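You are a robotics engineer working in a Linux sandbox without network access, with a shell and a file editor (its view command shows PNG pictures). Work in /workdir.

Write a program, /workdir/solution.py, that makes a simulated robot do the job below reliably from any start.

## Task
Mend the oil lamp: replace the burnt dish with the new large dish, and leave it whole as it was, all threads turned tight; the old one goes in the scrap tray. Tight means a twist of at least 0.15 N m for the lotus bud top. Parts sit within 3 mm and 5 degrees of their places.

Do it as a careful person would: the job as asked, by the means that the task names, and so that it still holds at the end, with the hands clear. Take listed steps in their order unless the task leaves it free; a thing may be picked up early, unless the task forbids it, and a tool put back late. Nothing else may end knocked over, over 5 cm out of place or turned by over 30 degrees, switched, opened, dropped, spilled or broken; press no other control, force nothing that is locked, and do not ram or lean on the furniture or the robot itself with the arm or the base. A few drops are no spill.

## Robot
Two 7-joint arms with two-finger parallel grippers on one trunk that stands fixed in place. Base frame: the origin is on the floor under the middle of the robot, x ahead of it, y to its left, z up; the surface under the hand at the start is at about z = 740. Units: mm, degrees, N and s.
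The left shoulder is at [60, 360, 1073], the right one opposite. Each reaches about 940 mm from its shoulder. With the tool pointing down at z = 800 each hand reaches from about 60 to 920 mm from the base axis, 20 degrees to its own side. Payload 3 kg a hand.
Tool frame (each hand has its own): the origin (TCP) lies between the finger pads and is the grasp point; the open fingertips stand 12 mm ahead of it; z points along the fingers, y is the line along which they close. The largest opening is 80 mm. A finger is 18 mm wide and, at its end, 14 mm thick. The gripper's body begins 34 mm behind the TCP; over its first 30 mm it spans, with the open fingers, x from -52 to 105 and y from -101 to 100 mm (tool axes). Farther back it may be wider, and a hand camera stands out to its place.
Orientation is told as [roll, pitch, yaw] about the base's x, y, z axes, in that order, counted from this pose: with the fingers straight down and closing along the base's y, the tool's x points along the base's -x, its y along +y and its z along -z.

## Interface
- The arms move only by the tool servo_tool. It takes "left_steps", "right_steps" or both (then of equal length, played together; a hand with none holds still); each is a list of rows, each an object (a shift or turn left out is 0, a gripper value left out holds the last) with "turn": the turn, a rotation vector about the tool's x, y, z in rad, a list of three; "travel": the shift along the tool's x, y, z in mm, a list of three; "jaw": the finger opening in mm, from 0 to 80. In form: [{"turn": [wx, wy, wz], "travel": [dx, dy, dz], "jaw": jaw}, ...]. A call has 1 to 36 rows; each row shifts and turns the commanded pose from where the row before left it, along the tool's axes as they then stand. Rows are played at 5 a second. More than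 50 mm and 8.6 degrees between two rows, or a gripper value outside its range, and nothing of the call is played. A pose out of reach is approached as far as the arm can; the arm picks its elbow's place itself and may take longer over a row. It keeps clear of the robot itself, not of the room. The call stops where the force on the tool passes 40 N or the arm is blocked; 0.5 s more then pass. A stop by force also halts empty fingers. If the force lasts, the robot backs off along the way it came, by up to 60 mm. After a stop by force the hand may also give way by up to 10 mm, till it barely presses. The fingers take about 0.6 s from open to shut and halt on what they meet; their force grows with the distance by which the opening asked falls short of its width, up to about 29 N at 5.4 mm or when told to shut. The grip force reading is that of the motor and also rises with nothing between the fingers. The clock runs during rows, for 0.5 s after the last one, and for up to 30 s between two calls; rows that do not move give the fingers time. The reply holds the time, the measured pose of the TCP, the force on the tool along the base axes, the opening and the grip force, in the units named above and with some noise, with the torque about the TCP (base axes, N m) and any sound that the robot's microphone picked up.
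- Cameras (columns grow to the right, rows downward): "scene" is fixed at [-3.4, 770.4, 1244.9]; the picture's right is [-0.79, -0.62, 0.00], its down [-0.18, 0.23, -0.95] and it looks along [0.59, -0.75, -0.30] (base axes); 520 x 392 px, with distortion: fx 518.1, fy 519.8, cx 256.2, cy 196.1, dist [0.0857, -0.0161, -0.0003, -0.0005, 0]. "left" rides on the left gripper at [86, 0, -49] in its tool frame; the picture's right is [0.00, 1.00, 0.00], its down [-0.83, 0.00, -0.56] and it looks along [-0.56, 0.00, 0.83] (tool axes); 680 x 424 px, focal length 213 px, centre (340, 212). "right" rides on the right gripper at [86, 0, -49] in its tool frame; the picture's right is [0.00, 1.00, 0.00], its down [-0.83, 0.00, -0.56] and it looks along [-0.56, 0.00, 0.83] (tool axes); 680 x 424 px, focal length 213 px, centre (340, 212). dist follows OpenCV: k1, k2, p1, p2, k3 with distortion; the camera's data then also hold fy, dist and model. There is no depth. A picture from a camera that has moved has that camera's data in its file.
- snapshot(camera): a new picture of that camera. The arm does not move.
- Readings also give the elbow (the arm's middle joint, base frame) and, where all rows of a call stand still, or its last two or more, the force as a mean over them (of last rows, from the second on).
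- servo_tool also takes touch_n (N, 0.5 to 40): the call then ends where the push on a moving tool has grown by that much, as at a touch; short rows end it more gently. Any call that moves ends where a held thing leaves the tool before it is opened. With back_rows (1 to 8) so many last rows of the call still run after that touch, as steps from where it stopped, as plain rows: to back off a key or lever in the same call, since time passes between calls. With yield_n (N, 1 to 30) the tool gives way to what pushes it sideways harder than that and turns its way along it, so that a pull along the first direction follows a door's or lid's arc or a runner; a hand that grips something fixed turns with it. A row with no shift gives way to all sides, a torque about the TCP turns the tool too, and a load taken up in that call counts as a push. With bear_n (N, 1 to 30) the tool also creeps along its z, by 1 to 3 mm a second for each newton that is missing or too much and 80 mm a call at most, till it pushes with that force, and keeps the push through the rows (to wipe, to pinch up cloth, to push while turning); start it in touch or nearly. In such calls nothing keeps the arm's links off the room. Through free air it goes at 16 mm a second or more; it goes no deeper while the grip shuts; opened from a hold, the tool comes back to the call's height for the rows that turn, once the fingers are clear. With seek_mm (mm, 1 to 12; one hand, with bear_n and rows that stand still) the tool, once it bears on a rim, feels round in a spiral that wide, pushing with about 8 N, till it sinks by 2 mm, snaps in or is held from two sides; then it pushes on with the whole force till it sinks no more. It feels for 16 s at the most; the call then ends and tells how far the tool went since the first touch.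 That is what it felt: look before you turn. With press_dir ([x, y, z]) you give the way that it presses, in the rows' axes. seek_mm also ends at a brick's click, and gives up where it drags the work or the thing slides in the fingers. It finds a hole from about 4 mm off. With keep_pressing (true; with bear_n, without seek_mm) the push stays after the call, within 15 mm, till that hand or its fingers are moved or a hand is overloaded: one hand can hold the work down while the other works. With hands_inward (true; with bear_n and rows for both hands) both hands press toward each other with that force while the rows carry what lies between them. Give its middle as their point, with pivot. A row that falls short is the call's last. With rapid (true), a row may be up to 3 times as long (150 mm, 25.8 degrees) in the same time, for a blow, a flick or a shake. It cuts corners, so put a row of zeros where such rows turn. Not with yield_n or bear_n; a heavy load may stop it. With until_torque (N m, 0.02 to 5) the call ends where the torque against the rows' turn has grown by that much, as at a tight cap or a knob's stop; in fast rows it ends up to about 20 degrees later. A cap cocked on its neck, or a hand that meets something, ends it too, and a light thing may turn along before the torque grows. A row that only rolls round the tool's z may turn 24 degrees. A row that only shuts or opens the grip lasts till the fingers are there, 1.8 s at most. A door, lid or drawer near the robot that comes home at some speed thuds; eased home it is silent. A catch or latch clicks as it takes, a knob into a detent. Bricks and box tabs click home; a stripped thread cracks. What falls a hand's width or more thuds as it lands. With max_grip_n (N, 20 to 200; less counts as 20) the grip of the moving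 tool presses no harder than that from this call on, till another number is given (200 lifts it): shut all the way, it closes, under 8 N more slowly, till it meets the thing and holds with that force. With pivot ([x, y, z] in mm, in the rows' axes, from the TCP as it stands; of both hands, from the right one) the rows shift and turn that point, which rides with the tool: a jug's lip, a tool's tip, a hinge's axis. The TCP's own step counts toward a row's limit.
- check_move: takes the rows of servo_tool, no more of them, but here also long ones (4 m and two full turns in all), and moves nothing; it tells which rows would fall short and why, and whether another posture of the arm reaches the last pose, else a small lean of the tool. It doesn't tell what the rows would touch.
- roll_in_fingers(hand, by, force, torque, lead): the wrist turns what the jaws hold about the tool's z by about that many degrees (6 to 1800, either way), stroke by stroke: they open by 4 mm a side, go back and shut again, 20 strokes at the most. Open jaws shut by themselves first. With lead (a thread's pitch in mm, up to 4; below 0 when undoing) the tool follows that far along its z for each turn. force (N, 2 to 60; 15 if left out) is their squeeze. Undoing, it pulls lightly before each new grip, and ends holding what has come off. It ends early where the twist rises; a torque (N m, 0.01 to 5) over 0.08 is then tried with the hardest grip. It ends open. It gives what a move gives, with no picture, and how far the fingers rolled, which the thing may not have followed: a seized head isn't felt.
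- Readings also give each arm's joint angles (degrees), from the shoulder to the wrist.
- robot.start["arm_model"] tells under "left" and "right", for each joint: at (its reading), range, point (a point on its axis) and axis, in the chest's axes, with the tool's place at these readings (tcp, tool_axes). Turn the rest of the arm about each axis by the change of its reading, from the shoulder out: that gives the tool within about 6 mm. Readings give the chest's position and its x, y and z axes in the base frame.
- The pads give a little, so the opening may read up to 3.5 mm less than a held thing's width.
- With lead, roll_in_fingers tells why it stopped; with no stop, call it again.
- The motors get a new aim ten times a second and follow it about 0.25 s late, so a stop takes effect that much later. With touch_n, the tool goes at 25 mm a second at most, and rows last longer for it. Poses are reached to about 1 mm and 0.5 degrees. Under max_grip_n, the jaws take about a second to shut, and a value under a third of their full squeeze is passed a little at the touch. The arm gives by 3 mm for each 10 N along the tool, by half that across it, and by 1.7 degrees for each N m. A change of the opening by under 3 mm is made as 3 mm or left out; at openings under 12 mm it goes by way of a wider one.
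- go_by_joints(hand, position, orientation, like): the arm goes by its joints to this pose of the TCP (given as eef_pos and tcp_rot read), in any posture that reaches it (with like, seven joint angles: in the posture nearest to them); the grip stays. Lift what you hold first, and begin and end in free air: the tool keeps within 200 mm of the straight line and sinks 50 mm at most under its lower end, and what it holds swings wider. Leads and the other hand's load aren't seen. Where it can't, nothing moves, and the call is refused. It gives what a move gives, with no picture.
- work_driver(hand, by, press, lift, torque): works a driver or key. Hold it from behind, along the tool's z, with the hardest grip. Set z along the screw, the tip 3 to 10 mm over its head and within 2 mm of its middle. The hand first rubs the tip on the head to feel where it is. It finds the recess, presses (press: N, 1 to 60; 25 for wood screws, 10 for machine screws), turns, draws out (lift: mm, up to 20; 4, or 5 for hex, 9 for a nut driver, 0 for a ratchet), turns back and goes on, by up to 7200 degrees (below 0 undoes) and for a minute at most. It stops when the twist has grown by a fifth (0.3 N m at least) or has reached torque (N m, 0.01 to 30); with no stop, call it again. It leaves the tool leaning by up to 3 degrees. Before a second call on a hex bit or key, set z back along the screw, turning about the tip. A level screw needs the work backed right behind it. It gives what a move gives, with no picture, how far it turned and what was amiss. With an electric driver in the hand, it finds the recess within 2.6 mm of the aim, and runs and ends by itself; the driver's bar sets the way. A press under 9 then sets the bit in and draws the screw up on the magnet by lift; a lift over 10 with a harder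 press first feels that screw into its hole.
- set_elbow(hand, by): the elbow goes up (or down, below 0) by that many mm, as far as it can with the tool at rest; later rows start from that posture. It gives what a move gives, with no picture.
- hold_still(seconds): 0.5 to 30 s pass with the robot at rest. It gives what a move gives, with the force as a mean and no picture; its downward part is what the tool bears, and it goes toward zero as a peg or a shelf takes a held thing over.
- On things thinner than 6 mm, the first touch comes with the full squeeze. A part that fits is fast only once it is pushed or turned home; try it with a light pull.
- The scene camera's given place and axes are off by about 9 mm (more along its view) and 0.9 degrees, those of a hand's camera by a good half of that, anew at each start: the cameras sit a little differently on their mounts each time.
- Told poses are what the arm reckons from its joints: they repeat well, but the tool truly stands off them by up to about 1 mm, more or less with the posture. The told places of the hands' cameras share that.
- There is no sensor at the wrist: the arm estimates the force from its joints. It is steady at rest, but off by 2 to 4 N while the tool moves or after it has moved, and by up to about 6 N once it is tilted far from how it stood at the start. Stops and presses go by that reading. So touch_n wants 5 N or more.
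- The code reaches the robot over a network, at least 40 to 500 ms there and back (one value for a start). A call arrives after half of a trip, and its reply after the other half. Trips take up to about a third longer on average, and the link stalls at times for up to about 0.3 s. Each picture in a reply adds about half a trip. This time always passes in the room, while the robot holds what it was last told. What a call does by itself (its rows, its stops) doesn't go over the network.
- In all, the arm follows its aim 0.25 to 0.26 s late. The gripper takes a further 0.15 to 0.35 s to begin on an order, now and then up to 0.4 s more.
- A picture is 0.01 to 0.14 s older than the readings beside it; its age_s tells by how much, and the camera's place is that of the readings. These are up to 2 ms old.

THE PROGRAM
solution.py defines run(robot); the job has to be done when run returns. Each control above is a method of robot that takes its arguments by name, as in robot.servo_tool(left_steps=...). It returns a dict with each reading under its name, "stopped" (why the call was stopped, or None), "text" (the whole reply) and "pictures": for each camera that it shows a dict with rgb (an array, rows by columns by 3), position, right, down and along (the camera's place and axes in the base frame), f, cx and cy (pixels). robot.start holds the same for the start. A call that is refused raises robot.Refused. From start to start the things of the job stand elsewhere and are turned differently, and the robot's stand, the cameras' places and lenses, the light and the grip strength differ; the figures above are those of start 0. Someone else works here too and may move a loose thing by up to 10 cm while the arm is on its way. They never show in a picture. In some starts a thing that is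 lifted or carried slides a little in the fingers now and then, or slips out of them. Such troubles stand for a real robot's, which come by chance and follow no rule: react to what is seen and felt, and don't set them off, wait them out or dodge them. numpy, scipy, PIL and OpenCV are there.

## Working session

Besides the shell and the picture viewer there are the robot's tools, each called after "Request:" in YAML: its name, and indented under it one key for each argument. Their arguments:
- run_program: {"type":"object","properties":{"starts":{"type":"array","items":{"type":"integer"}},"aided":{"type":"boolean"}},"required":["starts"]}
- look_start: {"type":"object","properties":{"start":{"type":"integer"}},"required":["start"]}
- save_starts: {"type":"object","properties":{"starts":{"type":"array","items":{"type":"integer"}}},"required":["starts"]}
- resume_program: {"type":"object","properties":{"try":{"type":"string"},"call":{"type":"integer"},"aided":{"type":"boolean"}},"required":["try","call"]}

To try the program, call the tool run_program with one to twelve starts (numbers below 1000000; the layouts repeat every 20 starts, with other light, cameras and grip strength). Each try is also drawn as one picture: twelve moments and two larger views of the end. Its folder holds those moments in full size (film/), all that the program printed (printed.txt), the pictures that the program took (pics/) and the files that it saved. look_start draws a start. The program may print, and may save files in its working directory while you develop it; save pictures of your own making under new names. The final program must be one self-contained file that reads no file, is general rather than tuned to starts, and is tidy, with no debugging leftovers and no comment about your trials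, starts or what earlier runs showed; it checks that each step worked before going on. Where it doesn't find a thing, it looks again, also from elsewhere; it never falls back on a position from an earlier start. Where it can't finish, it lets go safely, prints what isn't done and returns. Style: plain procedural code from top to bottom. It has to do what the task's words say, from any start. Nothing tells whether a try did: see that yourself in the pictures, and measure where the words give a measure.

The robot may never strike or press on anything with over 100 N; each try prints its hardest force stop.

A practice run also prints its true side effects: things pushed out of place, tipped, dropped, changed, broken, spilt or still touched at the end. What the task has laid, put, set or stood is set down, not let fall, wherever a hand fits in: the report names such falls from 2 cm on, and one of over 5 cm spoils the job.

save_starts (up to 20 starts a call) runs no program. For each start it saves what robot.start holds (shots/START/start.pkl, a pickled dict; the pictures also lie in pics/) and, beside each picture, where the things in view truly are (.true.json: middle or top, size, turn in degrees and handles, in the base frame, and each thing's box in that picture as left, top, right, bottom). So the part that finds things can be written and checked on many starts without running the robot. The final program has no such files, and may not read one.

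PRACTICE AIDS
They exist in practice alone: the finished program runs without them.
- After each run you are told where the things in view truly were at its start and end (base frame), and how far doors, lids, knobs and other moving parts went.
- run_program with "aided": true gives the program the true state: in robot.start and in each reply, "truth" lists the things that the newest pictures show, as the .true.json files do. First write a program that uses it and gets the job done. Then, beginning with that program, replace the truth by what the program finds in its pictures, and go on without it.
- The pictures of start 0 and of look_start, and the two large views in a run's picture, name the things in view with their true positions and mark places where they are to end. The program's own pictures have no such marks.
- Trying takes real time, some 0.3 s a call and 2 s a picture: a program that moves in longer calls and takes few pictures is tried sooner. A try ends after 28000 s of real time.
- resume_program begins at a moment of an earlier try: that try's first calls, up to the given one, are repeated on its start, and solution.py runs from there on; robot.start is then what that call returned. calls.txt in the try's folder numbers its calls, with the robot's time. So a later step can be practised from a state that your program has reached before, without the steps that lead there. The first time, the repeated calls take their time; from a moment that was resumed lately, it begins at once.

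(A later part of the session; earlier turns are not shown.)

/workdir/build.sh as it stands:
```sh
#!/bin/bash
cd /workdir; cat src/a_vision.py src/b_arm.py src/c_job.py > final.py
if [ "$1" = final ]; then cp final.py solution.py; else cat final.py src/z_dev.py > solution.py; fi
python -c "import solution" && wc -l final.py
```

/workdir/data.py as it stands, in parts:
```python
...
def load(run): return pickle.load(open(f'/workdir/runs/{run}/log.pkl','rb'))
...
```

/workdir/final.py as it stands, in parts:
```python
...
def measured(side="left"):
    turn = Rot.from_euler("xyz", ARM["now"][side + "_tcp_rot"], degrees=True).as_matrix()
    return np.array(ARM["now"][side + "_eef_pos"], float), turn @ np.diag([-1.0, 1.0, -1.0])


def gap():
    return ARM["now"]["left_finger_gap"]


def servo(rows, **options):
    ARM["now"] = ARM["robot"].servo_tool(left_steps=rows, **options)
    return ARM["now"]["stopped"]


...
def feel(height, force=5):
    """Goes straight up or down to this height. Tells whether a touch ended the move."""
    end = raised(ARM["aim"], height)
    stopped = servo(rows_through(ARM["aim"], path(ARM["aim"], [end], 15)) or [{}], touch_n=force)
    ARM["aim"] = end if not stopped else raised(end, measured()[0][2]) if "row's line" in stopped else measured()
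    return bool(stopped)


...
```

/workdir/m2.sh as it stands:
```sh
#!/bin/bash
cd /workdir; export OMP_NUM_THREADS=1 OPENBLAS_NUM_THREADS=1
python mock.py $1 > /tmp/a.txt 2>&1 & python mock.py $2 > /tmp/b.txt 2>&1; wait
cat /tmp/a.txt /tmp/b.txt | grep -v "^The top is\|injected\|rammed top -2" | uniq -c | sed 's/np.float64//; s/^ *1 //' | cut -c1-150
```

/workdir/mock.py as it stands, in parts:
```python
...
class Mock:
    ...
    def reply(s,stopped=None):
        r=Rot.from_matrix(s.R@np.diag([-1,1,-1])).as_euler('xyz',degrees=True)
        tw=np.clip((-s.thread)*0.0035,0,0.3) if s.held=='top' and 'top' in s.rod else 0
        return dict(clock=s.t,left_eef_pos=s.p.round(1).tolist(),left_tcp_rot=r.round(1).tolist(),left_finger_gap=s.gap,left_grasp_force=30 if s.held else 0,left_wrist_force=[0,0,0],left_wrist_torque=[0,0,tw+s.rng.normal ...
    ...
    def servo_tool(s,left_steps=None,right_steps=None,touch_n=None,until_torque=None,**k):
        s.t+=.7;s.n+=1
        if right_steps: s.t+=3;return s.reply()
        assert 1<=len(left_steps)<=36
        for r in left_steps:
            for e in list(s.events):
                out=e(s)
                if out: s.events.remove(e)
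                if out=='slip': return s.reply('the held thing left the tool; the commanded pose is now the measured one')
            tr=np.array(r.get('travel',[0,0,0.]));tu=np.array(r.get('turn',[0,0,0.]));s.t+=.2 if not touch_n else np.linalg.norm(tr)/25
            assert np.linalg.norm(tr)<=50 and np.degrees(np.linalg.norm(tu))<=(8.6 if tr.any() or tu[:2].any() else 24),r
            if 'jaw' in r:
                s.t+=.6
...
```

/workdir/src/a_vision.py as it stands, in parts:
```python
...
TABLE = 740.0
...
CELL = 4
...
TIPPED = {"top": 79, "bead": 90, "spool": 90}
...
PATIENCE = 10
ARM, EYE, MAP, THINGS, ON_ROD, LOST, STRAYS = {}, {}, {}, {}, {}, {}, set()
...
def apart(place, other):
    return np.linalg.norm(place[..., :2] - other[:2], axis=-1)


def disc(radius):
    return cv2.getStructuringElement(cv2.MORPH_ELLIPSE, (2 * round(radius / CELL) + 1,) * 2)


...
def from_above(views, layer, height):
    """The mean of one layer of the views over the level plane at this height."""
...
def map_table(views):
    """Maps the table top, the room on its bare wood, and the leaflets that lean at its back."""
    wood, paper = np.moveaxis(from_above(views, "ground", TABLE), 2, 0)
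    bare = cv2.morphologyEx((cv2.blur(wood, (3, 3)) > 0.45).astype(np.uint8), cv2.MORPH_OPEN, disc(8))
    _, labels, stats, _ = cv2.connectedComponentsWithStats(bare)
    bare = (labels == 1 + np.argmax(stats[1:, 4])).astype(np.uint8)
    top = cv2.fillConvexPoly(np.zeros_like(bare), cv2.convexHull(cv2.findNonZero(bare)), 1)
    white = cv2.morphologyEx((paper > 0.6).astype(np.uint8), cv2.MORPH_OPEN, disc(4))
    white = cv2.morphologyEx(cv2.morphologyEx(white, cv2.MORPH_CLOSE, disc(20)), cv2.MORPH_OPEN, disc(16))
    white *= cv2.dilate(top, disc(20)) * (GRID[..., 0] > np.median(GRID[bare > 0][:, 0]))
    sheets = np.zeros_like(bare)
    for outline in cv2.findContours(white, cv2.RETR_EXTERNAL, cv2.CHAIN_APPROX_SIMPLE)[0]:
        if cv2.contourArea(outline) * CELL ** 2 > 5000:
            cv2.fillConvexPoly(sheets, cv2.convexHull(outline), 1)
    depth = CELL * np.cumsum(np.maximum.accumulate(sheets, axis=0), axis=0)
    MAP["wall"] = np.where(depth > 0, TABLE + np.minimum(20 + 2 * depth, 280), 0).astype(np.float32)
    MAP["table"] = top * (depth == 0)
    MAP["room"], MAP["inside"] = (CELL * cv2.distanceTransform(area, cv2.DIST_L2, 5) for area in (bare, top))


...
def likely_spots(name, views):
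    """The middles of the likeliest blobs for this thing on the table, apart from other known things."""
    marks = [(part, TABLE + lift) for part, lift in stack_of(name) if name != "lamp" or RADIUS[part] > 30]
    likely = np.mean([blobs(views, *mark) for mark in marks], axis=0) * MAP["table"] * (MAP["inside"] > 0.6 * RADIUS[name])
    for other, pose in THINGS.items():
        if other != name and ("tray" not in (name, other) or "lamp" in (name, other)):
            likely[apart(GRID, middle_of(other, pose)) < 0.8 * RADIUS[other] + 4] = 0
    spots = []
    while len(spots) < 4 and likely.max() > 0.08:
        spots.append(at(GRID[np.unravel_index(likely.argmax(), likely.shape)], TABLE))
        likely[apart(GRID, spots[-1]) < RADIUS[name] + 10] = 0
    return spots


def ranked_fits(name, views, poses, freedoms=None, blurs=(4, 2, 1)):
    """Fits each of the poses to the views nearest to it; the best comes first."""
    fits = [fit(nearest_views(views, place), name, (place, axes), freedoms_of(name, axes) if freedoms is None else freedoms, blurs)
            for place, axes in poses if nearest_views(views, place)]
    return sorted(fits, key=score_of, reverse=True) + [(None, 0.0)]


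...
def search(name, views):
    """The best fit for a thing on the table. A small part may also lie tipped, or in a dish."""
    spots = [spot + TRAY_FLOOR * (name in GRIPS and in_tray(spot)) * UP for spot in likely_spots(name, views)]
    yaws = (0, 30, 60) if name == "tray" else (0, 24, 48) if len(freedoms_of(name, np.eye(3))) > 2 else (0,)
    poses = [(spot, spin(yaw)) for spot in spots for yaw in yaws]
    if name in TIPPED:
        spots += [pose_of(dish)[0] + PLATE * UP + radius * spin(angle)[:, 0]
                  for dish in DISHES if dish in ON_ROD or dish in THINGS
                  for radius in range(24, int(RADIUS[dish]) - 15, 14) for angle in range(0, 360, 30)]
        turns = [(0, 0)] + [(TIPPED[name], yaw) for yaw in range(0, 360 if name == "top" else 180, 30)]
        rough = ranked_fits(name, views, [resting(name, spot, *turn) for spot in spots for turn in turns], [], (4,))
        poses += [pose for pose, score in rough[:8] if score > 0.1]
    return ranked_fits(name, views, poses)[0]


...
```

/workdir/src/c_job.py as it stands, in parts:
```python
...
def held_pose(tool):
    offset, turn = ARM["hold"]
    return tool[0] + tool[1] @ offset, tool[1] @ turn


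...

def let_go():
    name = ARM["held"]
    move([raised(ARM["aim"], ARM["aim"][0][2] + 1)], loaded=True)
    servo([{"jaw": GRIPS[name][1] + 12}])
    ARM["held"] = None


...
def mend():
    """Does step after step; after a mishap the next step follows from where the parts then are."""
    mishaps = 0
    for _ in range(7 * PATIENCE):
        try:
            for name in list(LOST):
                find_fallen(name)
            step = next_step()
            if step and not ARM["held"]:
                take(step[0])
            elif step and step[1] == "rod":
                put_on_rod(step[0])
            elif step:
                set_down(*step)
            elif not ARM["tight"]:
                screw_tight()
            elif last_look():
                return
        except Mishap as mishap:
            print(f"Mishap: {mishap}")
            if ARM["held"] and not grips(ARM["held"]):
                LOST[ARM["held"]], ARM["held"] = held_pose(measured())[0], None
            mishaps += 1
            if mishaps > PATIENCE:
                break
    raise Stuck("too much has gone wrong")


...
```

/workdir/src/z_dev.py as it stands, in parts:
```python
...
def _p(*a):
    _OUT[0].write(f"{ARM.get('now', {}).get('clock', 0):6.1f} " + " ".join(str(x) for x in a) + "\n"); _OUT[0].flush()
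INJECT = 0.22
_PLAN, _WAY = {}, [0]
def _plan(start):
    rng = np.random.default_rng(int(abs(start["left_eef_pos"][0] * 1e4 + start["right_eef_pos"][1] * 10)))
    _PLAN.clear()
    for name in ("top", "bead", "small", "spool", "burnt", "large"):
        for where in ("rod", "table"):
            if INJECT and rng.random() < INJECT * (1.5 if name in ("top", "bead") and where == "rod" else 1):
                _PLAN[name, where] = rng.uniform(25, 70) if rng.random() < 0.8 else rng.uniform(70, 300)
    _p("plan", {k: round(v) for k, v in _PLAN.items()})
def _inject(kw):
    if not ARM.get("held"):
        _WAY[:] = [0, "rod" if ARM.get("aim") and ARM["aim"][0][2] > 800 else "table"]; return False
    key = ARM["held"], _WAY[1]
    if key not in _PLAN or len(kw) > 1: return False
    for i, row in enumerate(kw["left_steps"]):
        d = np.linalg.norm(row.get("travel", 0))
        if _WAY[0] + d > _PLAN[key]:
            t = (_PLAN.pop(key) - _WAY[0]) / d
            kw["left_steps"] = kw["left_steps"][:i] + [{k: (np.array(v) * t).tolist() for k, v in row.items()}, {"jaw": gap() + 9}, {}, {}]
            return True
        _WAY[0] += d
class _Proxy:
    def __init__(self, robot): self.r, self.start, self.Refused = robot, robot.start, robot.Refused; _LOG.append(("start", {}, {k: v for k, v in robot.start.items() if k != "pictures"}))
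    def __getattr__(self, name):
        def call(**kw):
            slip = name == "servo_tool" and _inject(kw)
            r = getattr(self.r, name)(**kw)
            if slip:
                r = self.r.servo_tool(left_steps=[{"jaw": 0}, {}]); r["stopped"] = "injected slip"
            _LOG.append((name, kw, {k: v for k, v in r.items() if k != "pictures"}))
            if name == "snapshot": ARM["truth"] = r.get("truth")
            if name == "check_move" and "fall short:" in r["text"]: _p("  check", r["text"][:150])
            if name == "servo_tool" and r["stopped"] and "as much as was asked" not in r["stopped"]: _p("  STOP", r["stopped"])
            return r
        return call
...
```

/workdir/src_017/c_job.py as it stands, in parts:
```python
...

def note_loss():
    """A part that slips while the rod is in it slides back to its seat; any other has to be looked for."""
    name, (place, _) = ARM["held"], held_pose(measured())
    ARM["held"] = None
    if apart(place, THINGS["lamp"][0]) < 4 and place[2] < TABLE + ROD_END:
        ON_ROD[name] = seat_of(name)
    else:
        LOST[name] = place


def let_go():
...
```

View /workdir/view/a.png

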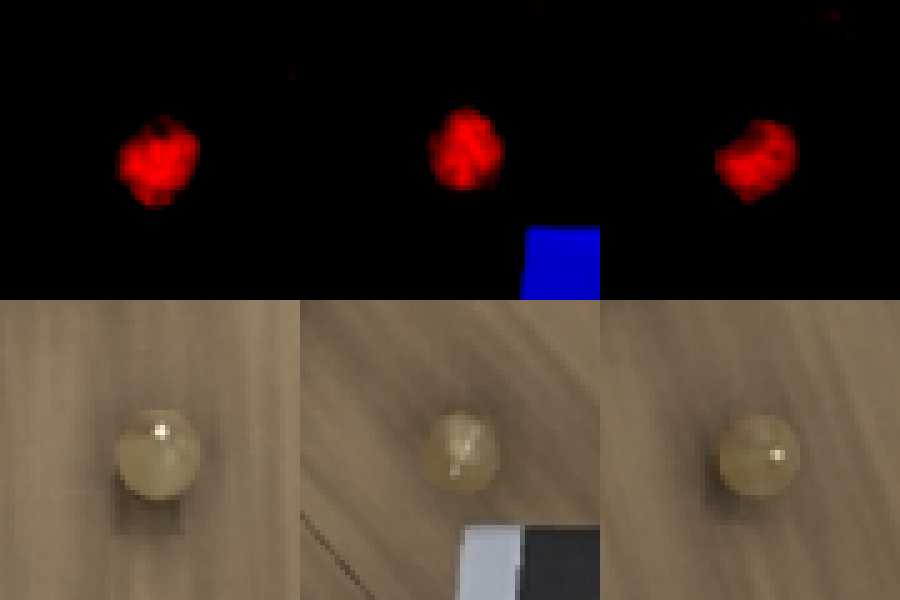

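```bash
cd /workdir && python - <<'E'
import pickle
for run in('017_start104','017_start108'):
    L=pickle.load(open(f'runs/{run}/log.pkl','rb'))
    for i,(n,kw,r) in enumerate(L):
        if 'left the tool' in str(r.get('stopped')): print(run,L[i-1][2]['clock'],r['clock'],L[i-1][2]['left_eef_pos'],r['left_eef_pos'],r['left_finger_gap'],r['left_grasp_force'],len(kw['left_steps']),r['text'][-250:])
E
grep -A3 -B1 "left the tool" runs/014_start0/printed.txt | cut -c1-200; grep -E "^(7[5-9]|8[0-2]) " runs/014_start0/calls.txt | cut -c1-200; grep -h "bead" runs/014_start0/*.txt | tail -3 | cut -c1-600
```

```text
017_start104 145.6 146.7 [445.2, 160.3, 891.8] [445.0, 160.4, 957.5] 0.0 30.5 5 t the tool's z of: [250.0, -70.0]
chest position: [0.0, -0.1, 1072.9]
chest axes: [[1.0, -0.0001, 0.0003], [0.0001, 1.0, 0.0], [-0.0003, 0.0, 1.0]]
stopped in row 4 (left hand): the held thing left the tool; the commanded pose is now the measured one
017_start108 134.2 135.5 [446.7, 199.3, 904.1] [446.2, 199.4, 969.0] 0.0 21.6 5  the tool's z of: [280.0, -60.0]
chest position: [-0.3, -0.1, 1073.1]
chest axes: [[1.0, -0.0001, 0.0003], [0.0001, 1.0, 0.0], [-0.0003, 0.0, 1.0]]
stopped in row 4 (left hand): the held thing left the tool; the commanded pose is now the measured one
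Trying again: stopped in row 5 (left hand): the held thing left the tool; the commanded pose is now the measured one
Stopped: the hand has no room to take the bead. Not done: bead to the table, small to the table, spool to the table, burnt to the tray, large to the rod, spool to the rod, small to the rod, bead to th
75 132.1 s servo_tool
76 133.2 s servo_tool
77 134.7 s servo_tool
78 134.9 s snapshot
79 135.2 s check_move
80 138.7 s servo_tool
81 138.8 s snapshot
82 141.3 s servo_tool
 145.6 take RAISED the hand has no room to take the bead
 145.6 bring RAISED the hand has no room to take the bead
Stopped: the hand has no room to take the bead. Not done: bead to the table, small to the table, spool to the table, burnt to the tray, large to the rod, spool to the rod, small to the rod, bead to the rod, top to the rod
```

```bash
cd /workdir && python - <<'E'
s=open('src/c_job.py').read()
s=s.replace('''def let_go():
''','''def note_loss():
    """Notes where the part was lost and opens the fingers. If they have shut on the rod, the lamp is set down first."""
    LOST[ARM["held"]], ARM["held"] = held_pose(measured())[0], None
    if gap() > 3:
        feel(ARM["aim"][0][2] - 30)
    servo([{"jaw": 40}])


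def let_go():
''')
s=s.replace('''                LOST[ARM["held"]], ARM["held"] = held_pose(measured())[0], None
            mishaps''','''                note_loss()
            mishaps''')
open('src/c_job.py','w').write(s)
s=open('src/a_vision.py').read()
s=s.replace('''    MAP["table"] = top * (depth == 0)
''','''    MAP["table"] = top * (1 - cv2.morphologyEx((depth > 0).astype(np.uint8), cv2.MORPH_CLOSE, np.ones((1, 301 // CELL))))
    MAP["red"] = cv2.dilate(cv2.morphologyEx(from_above(views, "colours", TABLE)[..., 1], cv2.MORPH_OPEN, disc(16)), disc(16)) > 0.6
''')
s=s.replace('''    for other, pose in THINGS.items():
        if other != name and ("tray"''','''    likely[MAP["red"]] *= name != "bead"
    for other, pose in THINGS.items():
        if other != name and ("tray"''')
s=s.replace('''    return ranked_fits(name, views, poses)[0]
''','''    return ranked_fits(name, views, poses, None, (4, 2) if name in TIPPED else (4, 2, 1))[0]
''')
open('src/a_vision.py','w').write(s)
s=open('src/z_dev.py').read()
a=s.index('def _plan');b=s.index('class _Proxy')
s=s[:a]+'''def _plan(start):
    rng = np.random.default_rng(int(abs(start["left_eef_pos"][0] * 1e4 + start["right_eef_pos"][1] * 10)) + SEED)
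    _PLAN.clear()
    for name in ("top", "bead", "small", "spool", "burnt", "large"):
        for where in ("rod", "table"):
            chance = INJECT * (2 if name in TIPPED else 0.6)
            _PLAN[name, where] = [round(rng.uniform(25, 60) if rng.random() < 0.8 else rng.uniform(60, 300)) for _ in range(2) if rng.random() < chance]
    _p("plan", {k[0] + "/" + k[1]: v for k, v in _PLAN.items() if v})
def _inject(kw):
    if not ARM.get("held"):
        _WAY[:] = [0, "rod" if ARM.get("aim") and ARM["aim"][0][2] > 800 else "table"]; return False
    key = ARM["held"], _WAY[1]
    if not _PLAN[key] or len(kw) > 1: return False
    for i, row in enumerate(kw["left_steps"]):
        d = np.linalg.norm(row.get("travel", 0))
        if _WAY[0] + d > _PLAN[key][0]:
            t = (_PLAN[key].pop(0) - _WAY[0]) / d
            kw["left_steps"] = kw["left_steps"][:i] + [{k: (np.array(v) * t).tolist() for k, v in row.items()}, {"jaw": gap() + 9}, {}, {}]
            return True
        _WAY[0] += d
'''+s[b:]
s=s.replace("INJECT = 0.22","INJECT, SEED = 0.22, 0\nif INJECT: PATIENCE = 16")
s=s.replace("""r["stopped"] = "injected slip\"""","""r["stopped"] = f"injected slip of {ARM['held']} at {r['left_eef_pos']}\"""")
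open('src/z_dev.py','w').write(s)
s=open('mock.py').read()
s=s.replace("s.gap=0\n","s.gap=6 if apart(s.p,s.T['lamp'][0])<5 and s.p[2]<920 else 0\n")
s=s.replace("        s.t+=.7;s.n+=1\n","        s.t+=.7;s.n+=1\n        if s.gap==6 and touch_n: return s.reply(\"as much as was asked; row's line\")\n        assert s.gap!=6 or 'jaw' in left_steps[0]\n")
open('mock.py','w').write(s)
E
./build.sh; timeout 550 ./m2.sh "1" "2"; grep -h plan /tmp/out1.txt /tmp/out2.txt
```

```text
1171 final.py
   fall top 37
   -> [ 12. -25.  78.] 0
   fall bead 216
   -> [30. -7. 78.] 90
   fall small 187
   -> [139.  96.   0.] 0
     14 Mishap: the hand has no room to take the spool
Stopped, as too much has gone wrong. Not done: the large is not on the lamp, the small is not on the lamp, the bead is not on the lamp, the top is not
1 False [] 200 81 ((19.0), 'top', [523.0, 137.0, 892.0]) (8, 7, [520.0, 100.0, 1130.0]) cpu 52
   fall top 211
   -> [98. 24.  0.] 0
   fall bead 32
   fall top 34
   -> [91. 14.  0.] 0
   fall spool 50
   fall large 34
   -> [  77. -211.    0.] 0
   fall spool 29
   -> [-110.  149.    0.] 90
Stopped, as too much has gone wrong. Not done: the spool is not on the lamp, the small is not on the lamp, the bead is not on the lamp, the top is not
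2 False [-0.0] 1427 636 ((-5.2), 'burnt', [595.0, 117.0, 759.0]) (8, 7, [520.0, 100.0, 1130.0]) cpu 167
   0.0 plan {'top/rod': [30, 33], 'top/table': [43], 'bead/rod': [105], 'small/rod': [265], 'spool/rod': [38, 53], 'burnt/rod': [28]}
   0.0 plan {'top/rod': [38], 'top/table': [34], 'bead/rod': [32], 'bead/table': [29, 41], 'small/table': [150], 'spool/rod': [50], 'spool/table': [29], 'large/table': [34]}
```

Request:
run_program:
  starts: [124,125,126,127]
  aided: true

```text
start 124: the program ran to its end; ended at 1062 s after 429 calls; force stops 0; side effects: none; picture: runs/021_start124/film.png
truly, at the start (base frame, mm): oil lamp foot middle [445.0, 161.0, 830.0], turned 123.0 degrees; lamp stem middle [445.0, 161.0, 793.0], turned 123.0 degrees; large dish middle [596.0, -37.0, 754.0], turned 111.0 degrees; lamp spool middle [445.0, 161.0, 850.0], turned 123.0 degrees; small dish middle [449.0, 164.0, 877.0], turned 123.0 degrees; red enamel bead middle [445.0, 161.0, 900.0], turned 123.0 degrees; lotus bud top middle [445.0, 161.0, 929.0], turned 123.0 degrees; burnt dish middle [450.0, 165.0, 823.0], turned 123.0 degrees; scrap top [371.0, -100.0, 744.0], turned -90.0 degrees; red gift box right inner wall middle [403.0, 459.0, 741.0], turned to 0.0 degrees (shut 90.0, open 0.0); red gift box right wall top middle [403.0, 490.0, 741.0], turned to 0.0 degrees (shut 90.0, open 0.0); red gift box right back ear middle [485.0, 532.0, 741.0], turned to 0.0 degrees (shut 90.0, open 0.0); red gift box right outer wall middle [403.0, 523.0, 741.0], turned to -0.0 degrees (shut 90.0, open 0.0); red gift box right lid wing middle [568.0, 542.0, 741.0], turned to 0.0 degrees (shut 90.0, open 0.0); scrap tray middle [371.0, -100.0, 755.0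], turned -90.0 degrees
truly, at the end (base frame, mm): oil lamp foot middle [446.0, 160.0, 830.0], turned 123.0 degrees; lamp stem middle [446.0, 160.0, 793.0], turned 123.0 degrees; large dish middle [596.0, -37.0, 754.0], turned 111.0 degrees; lamp spool middle [446.0, 160.0, 850.0], turned 122.0 degrees; small dish middle [450.0, 163.0, 877.0], turned 123.0 degrees; red enamel bead middle [817.0, 485.0, 757.0], turned 71.0 degrees; lotus bud top middle [469.0, 172.0, 895.0], turned -32.0 degrees; burnt dish middle [451.0, 163.0, 823.0], turned 122.0 degrees; scrap top [371.0, -100.0, 744.0], turned -90.0 degrees; red gift box right lid wing middle [568.0, 542.0, 741.0], turned to 0.0 degrees (shut 90.0, open 0.0); red gift box right back ear middle [485.0, 532.0, 741.0], turned to 0.0 degrees (shut 90.0, open 0.0); red gift box right inner wall middle [403.0, 459.0, 741.0], turned to 0.0 degrees (shut 90.0, open 0.0); red gift box right wall top middle [403.0, 490.0, 741.0], turned to 0.0 degrees (shut 90.0, open 0.0); red gift box right outer wall middle [403.0, 523.0, 741.0], turned to -0.0 degrees (shut 90.0, open 0.0); red gift box lid middle [568.0, 650.0, 741.0], turned to -0.0 degrees (shut 90.0, open 0.0); red gift box back wall middle [486.0, 650.0, 741.0], turned to -0.0 degrees (shut 90.0, open 0.0)
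truly, parts that move: red gift box right inner wall turns from 90 (shut) to 0 (open) degrees: 0 at the start, 0 to 0 on the way, 0 at the end; red gift box right wall top turns from 90 (shut) to 0 (open) degrees: 0 at the start, 0 to 0 on the way, 0 at the end; red gift box right back ear turns from 90 (shut) to 0 (open) degrees: 0 at the start, 0 to 0 on the way, 0 at the end; red gift box right outer wall turns from 90 (shut) to 0 (open) degrees: -0 at the start, -0 to -0 on the way, -0 at the end; red gift box right lid wing turns from 90 (shut) to 0 (open) degrees: 0 at the start, 0 to 0 on the way, 0 at the end; red gift box right front ear turns from 90 (shut) to 0 (open) degrees: -0 at the start, -0 to -0 on the way, -0 at the end; red gift box back wall turns from 90 (shut) to 0 (open) degrees: -0 at the start, -0 to -0 on the way, -0 at the end; red gift box lid turns from 90 (shut) to 0 (open) degrees: -0 at the start, -0 to -0 on the way, -0 at the end
Mishap: injected slip of top at [471.5, 173.9, 969.0]
Mishap: injected slip of bead at [486.8, 193.0, 968.5]
Mishap: the fingers missed the bead
Mishap: the fingers missed the bead
Mishap: the fingers missed the bead
Mishap: the fingers missed the bead
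Mishap: the fingers missed the bead
Mishap: the fingers missed the bead
Mishap: the fingers missed the bead
Mishap: the fingers missed the bead
Mishap: the fingers missed the bead
Mishap: the fingers missed the bead
Mishap: the fingers missed the bead
Mishap: the fingers missed the bead
Mishap: the fingers missed the bead
Mishap: the hand has no room to take the bead
Mishap: the hand has no room to take the bead
Stopped, as too much has gone wrong. Not done: the large is not on the lamp, the top is not on the lamp, the top is not tight, the burnt dish is not in the tray.

start 125: the program ran to its end; ended at 332 s after 198 calls; force stops 0; side effects: none; picture: runs/021_start125/film.png
truly, at the start (base frame, mm): oil lamp foot middle [604.0, 209.0, 830.0], turned 72.0 degrees; lamp stem middle [604.0, 209.0, 793.0], turned 72.0 degrees; large dish middle [577.0, -20.0, 754.0], turned 90.0 degrees; lamp spool middle [604.0, 209.0, 850.0], turned 72.0 degrees; small dish middle [607.0, 207.0, 877.0], turned 72.0 degrees; red enamel bead middle [604.0, 209.0, 900.0], turned 72.0 degrees; lotus bud top middle [604.0, 209.0, 929.0], turned 72.0 degrees; burnt dish middle [609.0, 207.0, 823.0], turned 72.0 degrees; scrap top [421.0, -100.0, 744.0], turned -90.0 degrees; oil lamp leaflet middle [850.0, 64.0, 873.0], turned -86.0 degrees; red gift box right inner wall middle [454.0, 458.0, 741.0], turned to 0.0 degrees (shut 90.0, open 0.0); red gift box right wall top middle [454.0, 490.0, 741.0], turned to 0.0 degrees (shut 90.0, open 0.0)
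truly, at the end (base frame, mm): oil lamp foot middle [602.0, 200.0, 830.0], turned -144.0 degrees; lamp stem middle [602.0, 200.0, 793.0], turned -146.0 degrees; large dish middle [577.0, -20.0, 754.0], turned 90.0 degrees; lamp spool middle [676.0, 275.0, 752.0], turned 135.0 degrees; small dish middle [617.0, 384.0, 754.0], turned -126.0 degrees; red enamel bead middle [500.0, 340.0, 749.0], turned -126.0 degrees; lotus bud top middle [440.0, 160.0, 760.0], turned 140.0 degrees; burnt dish middle [423.0, -95.0, 758.0], turned 177.0 degrees; scrap top [421.0, -100.0, 744.0], turned -90.0 degrees; scrap tray middle [421.0, -100.0, 755.0], turned -90.0 degrees
truly, parts that move: red gift box right inner wall turns from 90 (shut) to 0 (open) degrees: 0 at the start, 0 to 0 on the way, 0 at the end; red gift box right wall top turns from 90 (shut) to 0 (open) degrees: 0 at the start, 0 to 0 on the way, 0 at the end; red gift box right back ear turns from 90 (shut) to 0 (open) degrees: 0 at the start, 0 to 0 on the way, 0 at the end; red gift box right outer wall turns from 90 (shut) to 0 (open) degrees: -0 at the start, -0 to -0 on the way, -0 at the end; red gift box right lid wing turns from 90 (shut) to 0 (open) degrees: 0 at the start, 0 to 0 on the way, 0 at the end; red gift box lid turns from 90 (shut) to 0 (open) degrees: -0 at the start, -0 to -0 on the way, -0 at the end; red gift box back wall turns from 90 (shut) to 0 (open) degrees: -0 at the start, -0 to -0 on the way, -0 at the end; red gift box right front ear turns from 90 (shut) to 0 (open) degrees: -0 at the start, -0 to -0 on the way, -0 at the end
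Mishap: injected slip of top at [603.3, 207.4, 969.5]
Mishap: the lamp has moved
Mishap: injected slip of small at [601.6, 199.3, 927.3]
Mishap: injected slip of spool at [648.0, 246.8, 967.1]
Stopped, as the hand has no room to take the spool. Not done: the large is not on the lamp, the spool is not on the lamp, the small is not on the lamp, the bead is not on the lamp, the top is not on the lamp, the top is not tight.

start 126: the program ran to its end; ended at 281 s after 128 calls; force stops 0; side effects: none; picture: runs/021_start126/film.png
truly, at the start (base frame, mm): oil lamp foot middle [425.0, 102.0, 830.0], turned 124.0 degrees; lamp stem middle [425.0, 102.0, 793.0], turned 124.0 degrees; large dish middle [562.0, -186.0, 754.0], turned 85.0 degrees; lamp spool middle [425.0, 102.0, 850.0], turned 124.0 degrees; small dish middle [429.0, 104.0, 877.0], turned 124.0 degrees; red enamel bead middle [425.0, 102.0, 900.0], turned 124.0 degrees; lotus bud top middle [425.0, 102.0, 929.0], turned 124.0 degrees; burnt dish middle [430.0, 105.0, 823.0], turned 124.0 degrees; scrap top [371.0, -200.0, 744.0], turned -90.0 degrees; oil lamp leaflet middle [770.0, 50.0, 873.0], turned -92.0 degrees; red gift box right lid wing middle [569.0, 442.0, 741.0], turned to 0.0 degrees (shut 90.0, open 0.0); red gift box right back ear middle [485.0, 431.0, 741.0], turned to 0.0 degrees (shut 90.0, open 0.0); red gift box right inner wall middle [404.0, 358.0, 741.0], turned to 0.0 degrees (shut 90.0, open 0.0); red gift box right wall top middle [404.0, 390.0, 741.0], turned to 0.0 degrees (shut 90.0, open 0.0)
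truly, at the end (base frame, mm): oil lamp foot middle [426.0, 102.0, 830.0], turned 124.0 degrees; lamp stem middle [426.0, 102.0, 793.0], turned 125.0 degrees; large dish middle [562.0, -186.0, 754.0], turned 85.0 degrees; lamp spool middle [426.0, 102.0, 850.0], turned 125.0 degrees; small dish middle [504.0, 262.0, 754.0], turned 110.0 degrees; red enamel bead middle [299.0, 20.0, 749.0], turned -143.0 degrees; lotus bud top middle [330.0, 140.0, 754.0], turned -103.0 degrees; burnt dish middle [431.0, 105.0, 823.0], turned 125.0 degrees; scrap top [371.0, -200.0, 744.0], turned -90.0 degrees; red gift box right inner wall middle [404.0, 358.0, 741.0], turned to 0.0 degrees (shut 90.0, open 0.0); red gift box right wall top middle [404.0, 390.0, 741.0], turned to 0.0 degrees (shut 90.0, open 0.0); red gift box right outer wall middle [404.0, 422.0, 741.0], turned to -0.0 degrees (shut 90.0, open 0.0); red gift box right lid wing middle [569.0, 442.0, 741.0], turned to 0.0 degrees (shut 90.0, open 0.0); oil lamp leaflet middle [770.0, 50.0, 873.0], turned -92.0 degrees
truly, parts that move: red gift box right lid wing turns from 90 (shut) to 0 (open) degrees: 0 at the start, 0 to 0 on the way, 0 at the end; red gift box right back ear turns from 90 (shut) to 0 (open) degrees: 0 at the start, 0 to 0 on the way, 0 at the end; red gift box right inner wall turns from 90 (shut) to 0 (open) degrees: 0 at the start, 0 to 0 on the way, 0 at the end; red gift box right wall top turns from 90 (shut) to 0 (open) degrees: 0 at the start, 0 to 0 on the way, 0 at the end; red gift box right outer wall turns from 90 (shut) to 0 (open) degrees: -0 at the start, -0 to -0 on the way, -0 at the end; red gift box back wall turns from 90 (shut) to 0 (open) degrees: -0 at the start, -0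 to -0 on the way, -0 at the end; red gift box lid turns from 90 (shut) to 0 (open) degrees: -0 at the start, -0 to -0 on the way, -0 at the end; red gift box right front ear turns from 90 (shut) to 0 (open) degrees: -0 at the start, -0 to -0 on the way, -0 at the end
Mishap: injected slip of top at [411.5, 91.9, 968.9]
Mishap: the hand has no room to take the top
Mishap: injected slip of bead at [425.5, 101.0, 931.8]
Mishap: the hand has no room to take the spool
Mishap: the hand has no room to take the spool
Mishap: the hand has no room to take the spool
Mishap: the hand has no room to take the spool
Mishap: the hand has no room to take the spool
Mishap: the hand has no room to take the spool
Mishap: the hand has no room to take the spool
Mishap: the hand has no room to take the spool
Mishap: the hand has no room to take the spool
Mishap: the hand has no room to take the spool
Mishap: the hand has no room to take the spool
Mishap: the hand has no room to take the spool
Mishap: the hand has no room to take the spool
Mishap: the hand has no room to take the spool
Stopped, as too much has gone wrong. Not done: the large is not on the lamp, the small is not on the lamp, the bead is not on the lamp, the top is not on the lamp, the top is not tight, the burnt dish is not in the tray.

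start 127: the program ran to its end; ended at 515 s after 238 calls; force stops 1, the hardest at 45 N; side effects: none; picture: runs/021_start127/film.png
truly, at the start (base frame, mm): oil lamp foot middle [576.0, 184.0, 830.0], turned 79.0 degrees; lamp stem middle [576.0, 184.0, 793.0], turned 79.0 degrees; large dish middle [579.0, 28.0, 754.0], turned 98.0 degrees; lamp spool middle [576.0, 184.0, 850.0], turned 79.0 degrees; small dish middle [580.0, 183.0, 877.0], turned 79.0 degrees; red enamel bead middle [576.0, 184.0, 900.0], turned 79.0 degrees; lotus bud top middle [576.0, 184.0, 929.0], turned 79.0 degrees; burnt dish middle [582.0, 183.0, 823.0], turned 79.0 degrees; scrap top [371.0, -100.0, 744.0], turned -90.0 degrees; red gift box right inner wall middle [404.0, 458.0, 741.0], turned to 0.0 degrees (shut 90.0, open 0.0); red gift box right wall top middle [404.0, 490.0, 741.0], turned to 0.0 degrees (shut 90.0, open 0.0)
truly, at the end (base frame, mm): oil lamp foot middle [576.0, 184.0, 830.0], turned 79.0 degrees; lamp stem middle [577.0, 184.0, 793.0], turned 82.0 degrees; large dish middle [579.0, 28.0, 754.0], turned 98.0 degrees; lamp spool middle [480.0, 300.0, 753.0], turned 96.0 degrees; small dish middle [665.0, 362.0, 754.0], turned 99.0 degrees; red enamel bead middle [541.0, 360.0, 749.0], turned 94.0 degrees; lotus bud top middle [492.0, 177.0, 753.0], turned -128.0 degrees; burnt dish middle [377.0, -103.0, 758.0], turned 50.0 degrees; scrap top [371.0, -100.0, 744.0], turned -90.0 degrees; scrap tray middle [371.0, -100.0, 755.0], turned -90.0 degrees
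truly, parts that move: red gift box right inner wall turns from 90 (shut) to 0 (open) degrees: 0 at the start, 0 to 0 on the way, 0 at the end; red gift box right wall top turns from 90 (shut) to 0 (open) degrees: 0 at the start, 0 to 0 on the way, 0 at the end; red gift box right back ear turns from 90 (shut) to 0 (open) degrees: 0 at the start, 0 to 0 on the way, 0 at the end; red gift box right lid wing turns from 90 (shut) to 0 (open) degrees: 0 at the start, 0 to 0 on the way, 0 at the end; red gift box right outer wall turns from 90 (shut) to 0 (open) degrees: -0 at the start, -0 to -0 on the way, -0 at the end; red gift box lid turns from 90 (shut) to 0 (open) degrees: -0 at the start, -0 to -0 on the way, -0 at the end; red gift box right front ear turns from 90 (shut) to 0 (open) degrees: -0 at the start, -0 to -0 on the way, -0 at the end; red gift box tuck flap turns from 90 (shut) to 0 (open) degrees: -0 at the start, -0 to -0 on the way, -0 at the end
Mishap: injected slip of top at [573.8, 184.3, 969.4]
Mishap: stopped in row 15 (left hand): the force on the tool passed its limit at 45 N (the readings are from after the stop); the commanded pose is now the measured one
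Mishap: the hand has no room to take the top
Mishap: injected slip of bead at [576.3, 183.8, 950.5]
Mishap: injected slip of bead at [576.1, 183.7, 952.9]
Mishap: injected slip of small at [575.8, 184.5, 920.9]
Mishap: injected slip of spool at [576.1, 185.2, 903.0]
Mishap: injected slip of burnt at [576.0, 185.1, 878.3]
Stopped, as the hand has no room to take the top. Not done: the large is not on the lamp, the spool is not on the lamp, the small is not on the lamp, the bead is not on the lamp, the top is not on the lamp, the top is not tight.
```

```bash
cd /workdir && for s in 125 127; do echo == $s; grep -vE "twist|hold|locate lamp True|locate (tray|large)|fallen (lamp|tray|large) 6" runs/021_start$s/out.txt | uniq | cut -c1-170 | head -42; done
```

```text
== 125
   0.0 plan {'top/rod': [29], 'top/table': [112], 'small/rod': [35], 'spool/rod': [182], 'spool/table': [41]}
  14.7   choose [603.7, 207.1, 927.5] b247 l0
  38.1   feel False 927.5 [603.4, 208.1, 927.3] [-2.4, 0.1, 2.6]
 124.4   feel False 941.3 [603.4, 207.6, 940.9] [-1.0, -0.8, -1.0]
 125.6 took top call 63
 125.6   choose [459.8, 159.9, 757.9] b246 l-0
 125.6   STOP injected slip of top at [603.3, 207.4, 969.5]
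 129.3 set_down RAISED injected slip of top at [603.3, 207.4, 969.5]
 137.0   fallen top 3 s0.35 err [21.4, -0.6, -49.4] yaw 17.0 tilt 79.0/0 [([604.0, 208.0, 935.0], 0)]
 137.0   choose [603.3, 207.3, 933.5] b247 l0
 158.1   feel False 933.5 [602.9, 206.7, 933.2] [-2.0, -0.3, 1.3]
 168.9   feel True 940.5 [603.6, 207.5, 931.8] [-0.8, -0.6, 2.5]
 173.9 take RAISED the lamp has moved
 173.9 find_fallen RAISED the lamp has moved
 173.9   choose [601.1, 199.5, 933.5] b247 l0
 185.8   feel False 933.5 [601.0, 198.8, 933.6] [-2.3, -1.0, 2.2]
 196.5   feel False 940.5 [601.4, 199.4, 940.3] [-0.7, -0.3, -0.3]
 197.7 took top call 100
 197.7   choose [439.7, 159.8, 757.3] b246 l0
 205.2   feel True 749.3 [439.9, 159.7, 758.9] [-1.6, -0.6, 2.2]
 208.8   locate top True s0.57 err [-0.6, -1.1, 0.0] yaw -18.0 tilt 0.0/0
 208.8 LAID top table call 109
 208.8   choose [601.2, 199.5, 904.0] b247 l0
 215.6   feel False 904.0 [602.2, 198.1, 904.4] [0.6, 0.2, 2.2]
 219.8 took bead call 118
 219.8   choose [499.9, 339.8, 753.3] b260 l0
 227.0   feel True 745.3 [500.3, 339.8, 752.9] [-0.3, 0.2, 2.0]
 230.6   locate bead True s0.94 err [-0.6, -1.7, 0.0] yaw -0.0 tilt 0.0/0
 230.6 LAID bead table call 127
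 230.6   choose [601.4, 200.0, 892.0] b275 l40
 238.2   feel False 892.0 [601.7, 198.8, 892.0] [-0.9, 0.5, 1.8]
 239.5   STOP injected slip of small at [601.6, 199.3, 927.3]
 242.9 take RAISED injected slip of small at [601.6, 199.3, 927.3]
 243.9   feel True 897.3 [601.6, 199.3, 927.2] [-0.5, 1.9, 0.7]
 252.3   fallen small 3 s0.16 err [-5.1, -94.6, -123.0] yaw -0.3 tilt 0.0/0 [([599.0, 204.0, 877.0], 0)]
 252.3   choose [601.2, 199.3, 892.0] b275 l40
 261.9   feel False 892.0 [601.6, 200.3, 891.8] [-2.4, 0.5, 1.5]
 264.9 took small call 151
 264.9 found small False call 151
 264.9   choose [619.8, 380.9, 769.1] b282 l40
 272.6   feel True 761.1 [620.9, 381.5, 769.0] [-3.9, 1.3, -0.2]
 276.0   locate small True s0.73 err [-0.3, -1.6, 0.0] yaw -1.1 tilt 0.0/0
== 127
   0.0 plan {'top/rod': [31], 'bead/rod': [46, 49], 'small/rod': [29], 'spool/rod': [49], 'spool/table': [48, 229], 'burnt/rod': [42], 'large/rod': [54], 'large/table': [
  17.9   choose [575.1, 183.6, 927.5] b247 l0
  45.5   feel False 927.5 [575.4, 183.9, 927.3] [-0.6, 0.1, 0.5]
  50.7   fallen lamp 1 s0.44 err [-0.2, -0.0, 0.0] yaw 0.2 tilt 0.0/0 [([576.0, 184.0, 830.0], 0)]
 147.1   feel False 941.3 [575.5, 184.1, 940.8] [-0.9, 0.8, -0.7]
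 148.6 took top call 62
 148.6   choose [419.8, 179.9, 757.8] b243 l-0
 148.6   STOP injected slip of top at [573.8, 184.3, 969.4]
 153.1 set_down RAISED injected slip of top at [573.8, 184.3, 969.4]
 163.0   fallen top 3 s0.74 err [-1.2, -3.7, 7.0] yaw -6.0 tilt 0.0/126 [([491.0, 175.0, 753.0], 126)]
 163.0 found top False call 71
 163.0   choose [489.8, 171.3, 758.5] b58 l48
 189.5   fallen top 1 s0.73 err [1.0, -1.8, 7.0] yaw -6.0 tilt 0.0/126 [([491.0, 175.0, 753.0], 126)]
 189.5   locate top True s0.73 err [1.0, -1.8, 7.0] yaw -6.0 tilt 0.0/126
 189.5   STOP stopped in row 15 (left hand): the force on the tool passed its limit at 45 N (the readings are from after the stop); the commanded pose is now the measured
 199.2 take RAISED stopped in row 15 (left hand): the force on the tool passed its limit at 45 N (the reading
 199.2   choose [492.0, 173.2, 758.5] b44 l48
 202.6   locate top True s0.47 err [1.3, -1.5, 7.0] yaw -6.0 tilt 0.0/126
 209.3   feel False 758.5 [492.0, 173.8, 759.1] [-1.1, 0.9, -1.1]
 209.3   fallen top 1 s0.67 err [0.5, 1.9, 0.6] yaw 25.4 tilt 79.0/126 [([492.0, 176.0, 753.0], 126)]
 209.3   locate top True s0.67 err [0.5, 1.9, 0.6] yaw 25.4 tilt 79.0/126
 209.3   choose None
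 209.3 take RAISED the hand has no room to take the top
 209.3   choose None
 209.3   choose [575.9, 184.3, 904.0] b247 l0
 243.9   feel False 904.0 [575.9, 184.1, 904.7] [-1.4, 1.2, 1.0]
 243.9   fallen lamp 1 s0.43 err [0.6, 0.7, 0.0] yaw 2.1 tilt 0.0/0 [([576.0, 184.0, 830.0], 0)]
 250.0   STOP injected slip of bead at [576.3, 183.8, 950.5]
 254.4 take RAISED injected slip of bead at [576.3, 183.8, 950.5]
 264.7   fallen bead 3 s0.01 err [-275.8, -216.3, -147.0] yaw 12.0 tilt 0.0/0 [([577.0, 185.0, 900.0], 0)]
 264.7   choose [576.6, 184.7, 904.0] b247 l0
 279.9   feel False 904.0 [576.4, 183.7, 904.3] [-1.9, 0.2, 0.8]
 279.9   fallen lamp 1 s0.44 err [0.7, 0.8, 0.0] yaw 2.3 tilt 0.0/0 [([576.0, 184.0, 830.0], 0)]
 286.6   STOP injected slip of bead at [576.1, 183.7, 952.9]
 290.9 take RAISED injected slip of bead at [576.1, 183.7, 952.9]
 290.9 find_fallen RAISED injected slip of bead at [576.1, 183.7, 952.9]
 301.2   fallen bead 3 s0.01 err [-275.1, -215.0, -147.0] yaw 13.0 tilt 0.0/0 [([577.0, 184.0, 900.0], 0)]
 301.2   choose [576.7, 184.8, 904.0] b247 l0
 315.6   feel False 904.0 [576.2, 184.1, 903.7] [-1.2, -0.1, 0.4]
 315.6   fallen lamp 1 s0.42 err [0.5, 0.6, 0.0] yaw 1.9 tilt 0.0/0 [([576.0, 184.0, 830.0], 0)]
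 323.9 took bead call 123
 323.9 found bead False call 123
```

```bash
cd /workdir && python - <<'E'
import pickle
L=pickle.load(open('runs/021_start125/log.pkl','rb'))
for i,(n,kw,r) in enumerate(L):
    if i<58 or i>101: continue
    if n=='servo_tool' and (r['clock']>157 or r['clock']<130): print(i,r['clock'],len(kw['left_steps']),r['left_eef_pos'],r['left_tcp_rot'][2],r['left_finger_gap'],r['left_wrist_force'],r['left_wrist_torque'],(r['stopped'] or '')[:40], r.get('sound',''))
    if n=='snapshot': print('   ',[(t['name'][:9],t['centre'],t['yaw'],t['tilt']) for t in r['truth'] if t['name'] in('oil lamp foot','lotus bud top')])
for s in (124,126,125,127):
    L=pickle.load(open(f'runs/021_start{s}/log.pkl','rb'));seen=set()
    for n,kw,r in L:
        for t in r.get('truth') or []:
            if t.get('tilt',0)>10 and t['name'] in('lotus bud top','red enamel bead','lamp spool'):
                k=(t['name'],tuple(t['centre']),t['tilt'],t['yaw'])
                if k not in seen and len(seen)<8: seen.add(k);print(s,k)
E
```

```text
58 118.7 15 [603.3, 207.5, 933.2] 176.2 36.6 [-1.3, -2.2, 0.6] [0.17, -0.18, -0.01]  
    [('oil lamp ', [604.0, 208.0, 830.0], 72.0, 0), ('lotus bud', [604.0, 208.0, 935.0], 19.0, 0)]
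60 120.3 1 [603.3, 208.1, 933.0] 176.4 26.7 [-2.6, 1.1, 0.5] [0.14, -0.25, 0.01]  
61 123.5 13 [603.5, 207.8, 933.2] 79.2 26.7 [-1.5, 2.3, 1.2] [-0.02, -0.25, -0.02]  
62 124.4 1 [603.4, 207.6, 940.9] 79.1 26.7 [-1.0, -0.8, -1.0] [0.12, -0.15, -0.18]  
63 125.6 3 [603.3, 207.4, 969.6] 79.1 26.7 [-1.7, 1.7, 0.2] [-0.15, -0.16, -0.04]  
65 129.3 4 [603.3, 207.4, 969.5] 79.1 0.0 [-1.7, 1.9, 1.1] [-0.16, -0.17, -0.04] injected slip of top at [603.3, 207.4, 9 
    [('oil lamp ', [604.0, 208.0, 830.0], 72.0, 0), ('lotus bud', [604.0, 208.0, 935.0], -79.0, 0)]
    [('oil lamp ', [604.0, 208.0, 830.0], 72.0, 0), ('lotus bud', [604.0, 208.0, 935.0], -79.0, 0)]
    [('oil lamp ', [604.0, 208.0, 830.0], 72.0, 0), ('lotus bud', [604.0, 208.0, 935.0], -79.0, 0)]
    [('oil lamp ', [604.0, 208.0, 830.0], 72.0, 0), ('lotus bud', [604.0, 208.0, 935.0], -79.0, 0)]
77 158.1 3 [602.9, 206.7, 933.2] 51.5 40.0 [-2.0, -0.3, 1.3] [0.0, -0.21, -0.01]  
    [('oil lamp ', [604.0, 208.0, 830.0], 72.0, 0), ('lotus bud', [604.0, 208.0, 935.0], -79.0, 0)]
79 161.7 13 [602.7, 207.7, 933.0] 176.1 40.0 [-2.3, 2.3, 1.4] [-0.25, -0.22, -0.02]  
    [('oil lamp ', [604.0, 208.0, 830.0], 72.0, 0), ('lotus bud', [604.0, 208.0, 935.0], -79.0, 0)]
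81 163.5 1 [602.8, 208.2, 932.9] 176.3 26.5 [-1.0, 3.2, 1.2] [-0.15, -0.11, -0.02]  
82 165.1 5 [603.5, 207.1, 931.2] -124.2 26.8 [1.4, 0.6, 2.1] [-0.12, -0.14, -0.37]  
83 167.9 11 [603.6, 207.6, 931.7] 79.1 26.5 [-1.7, 0.3, 0.6] [-0.05, -0.22, -0.17]  
84 168.9 1 [603.6, 207.5, 931.8] 79.2 26.5 [-0.8, -0.6, 2.5] [0.13, 0.02, -0.08] stopped in row 1 (left hand): the force  
85 169.9 2 [603.5, 207.7, 932.4] 79.2 26.4 [-1.0, -0.5, -0.8] [0.12, -0.04, -0.05]  
86 173.9 15 [603.5, 205.2, 934.1] 175.8 37.2 [1.3, -5.6, 0.2] [0.0, 0.11, 0.15]  
    [('oil lamp ', [602.0, 200.0, 830.0], -144.0, 0), ('lotus bud', [602.0, 201.0, 935.0], -83.0, 0)]
89 182.4 34 [601.1, 199.4, 989.8] 50.4 40.8 [-1.8, 0.5, 2.0] [-0.08, -0.11, 0.05]  
    [('oil lamp ', [602.0, 200.0, 830.0], -144.0, 0), ('lotus bud', [602.0, 200.0, 935.0], -83.0, 0)]
91 183.8 3 [600.4, 198.5, 969.0] 50.3 40.8 [-1.7, -0.3, 1.5] [-0.05, -0.19, -0.05]  
92 185.8 3 [601.0, 198.8, 933.6] 50.3 40.8 [-2.3, -1.0, 2.2] [-0.01, -0.14, 0.06]  
    [('oil lamp ', [602.0, 200.0, 830.0], -144.0, 0), ('lotus bud', [602.0, 200.0, 935.0], -83.0, 0)]
94 189.6 13 [601.5, 198.9, 933.8] 175.6 40.8 [-1.0, 0.5, -0.1] [-0.13, -0.1, -0.09]  
    [('oil lamp ', [602.0, 200.0, 830.0], -144.0, 0), ('lotus bud', [602.0, 200.0, 935.0], -83.0, 0)]
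96 191.1 1 [601.8, 200.1, 934.1] 175.5 26.5 [-0.7, 2.6, -0.8] [-0.12, -0.11, -0.05]  
97 192.8 5 [601.8, 200.2, 934.2] -124.3 26.5 [-3.0, 3.3, 8.7] [-0.03, -0.11, -0.08]  
98 195.6 11 [601.8, 199.7, 934.3] 78.6 26.5 [-1.7, 2.7, 4.8] [-0.21, -0.04, -0.06]  
99 196.5 1 [601.4, 199.4, 940.3] 78.5 26.5 [-0.7, -0.3, -0.3] [-0.17, -0.09, -0.01]  
100 197.7 3 [601.1, 199.1, 969.7] 78.6 26.5 [-2.4, 1.3, 0.6] [-0.07, -0.21, -0.1]  
124 ('lotus bud top', (468.0, 173.0, 895.0), 19, -30.0)
124 ('red enamel bead', (817.0, 485.0, 757.0), 108, 71.0)
124 ('lotus bud top', (468.0, 173.0, 895.0), 19, -31.0)
124 ('lotus bud top', (468.0, 172.0, 895.0), 19, -32.0)
124 ('lotus bud top', (469.0, 172.0, 895.0), 19, -32.0)
126 ('lotus bud top', (330.0, 140.0, 754.0), 79, -103.0)
125 ('lamp spool', (676.0, 275.0, 752.0), 90, 135.0)
127 ('lotus bud top', (491.0, 175.0, 753.0), 126, -120.0)
127 ('lotus bud top', (492.0, 176.0, 753.0), 126, -128.0)
127 ('lotus bud top', (492.0, 177.0, 753.0), 126, -128.0)
```

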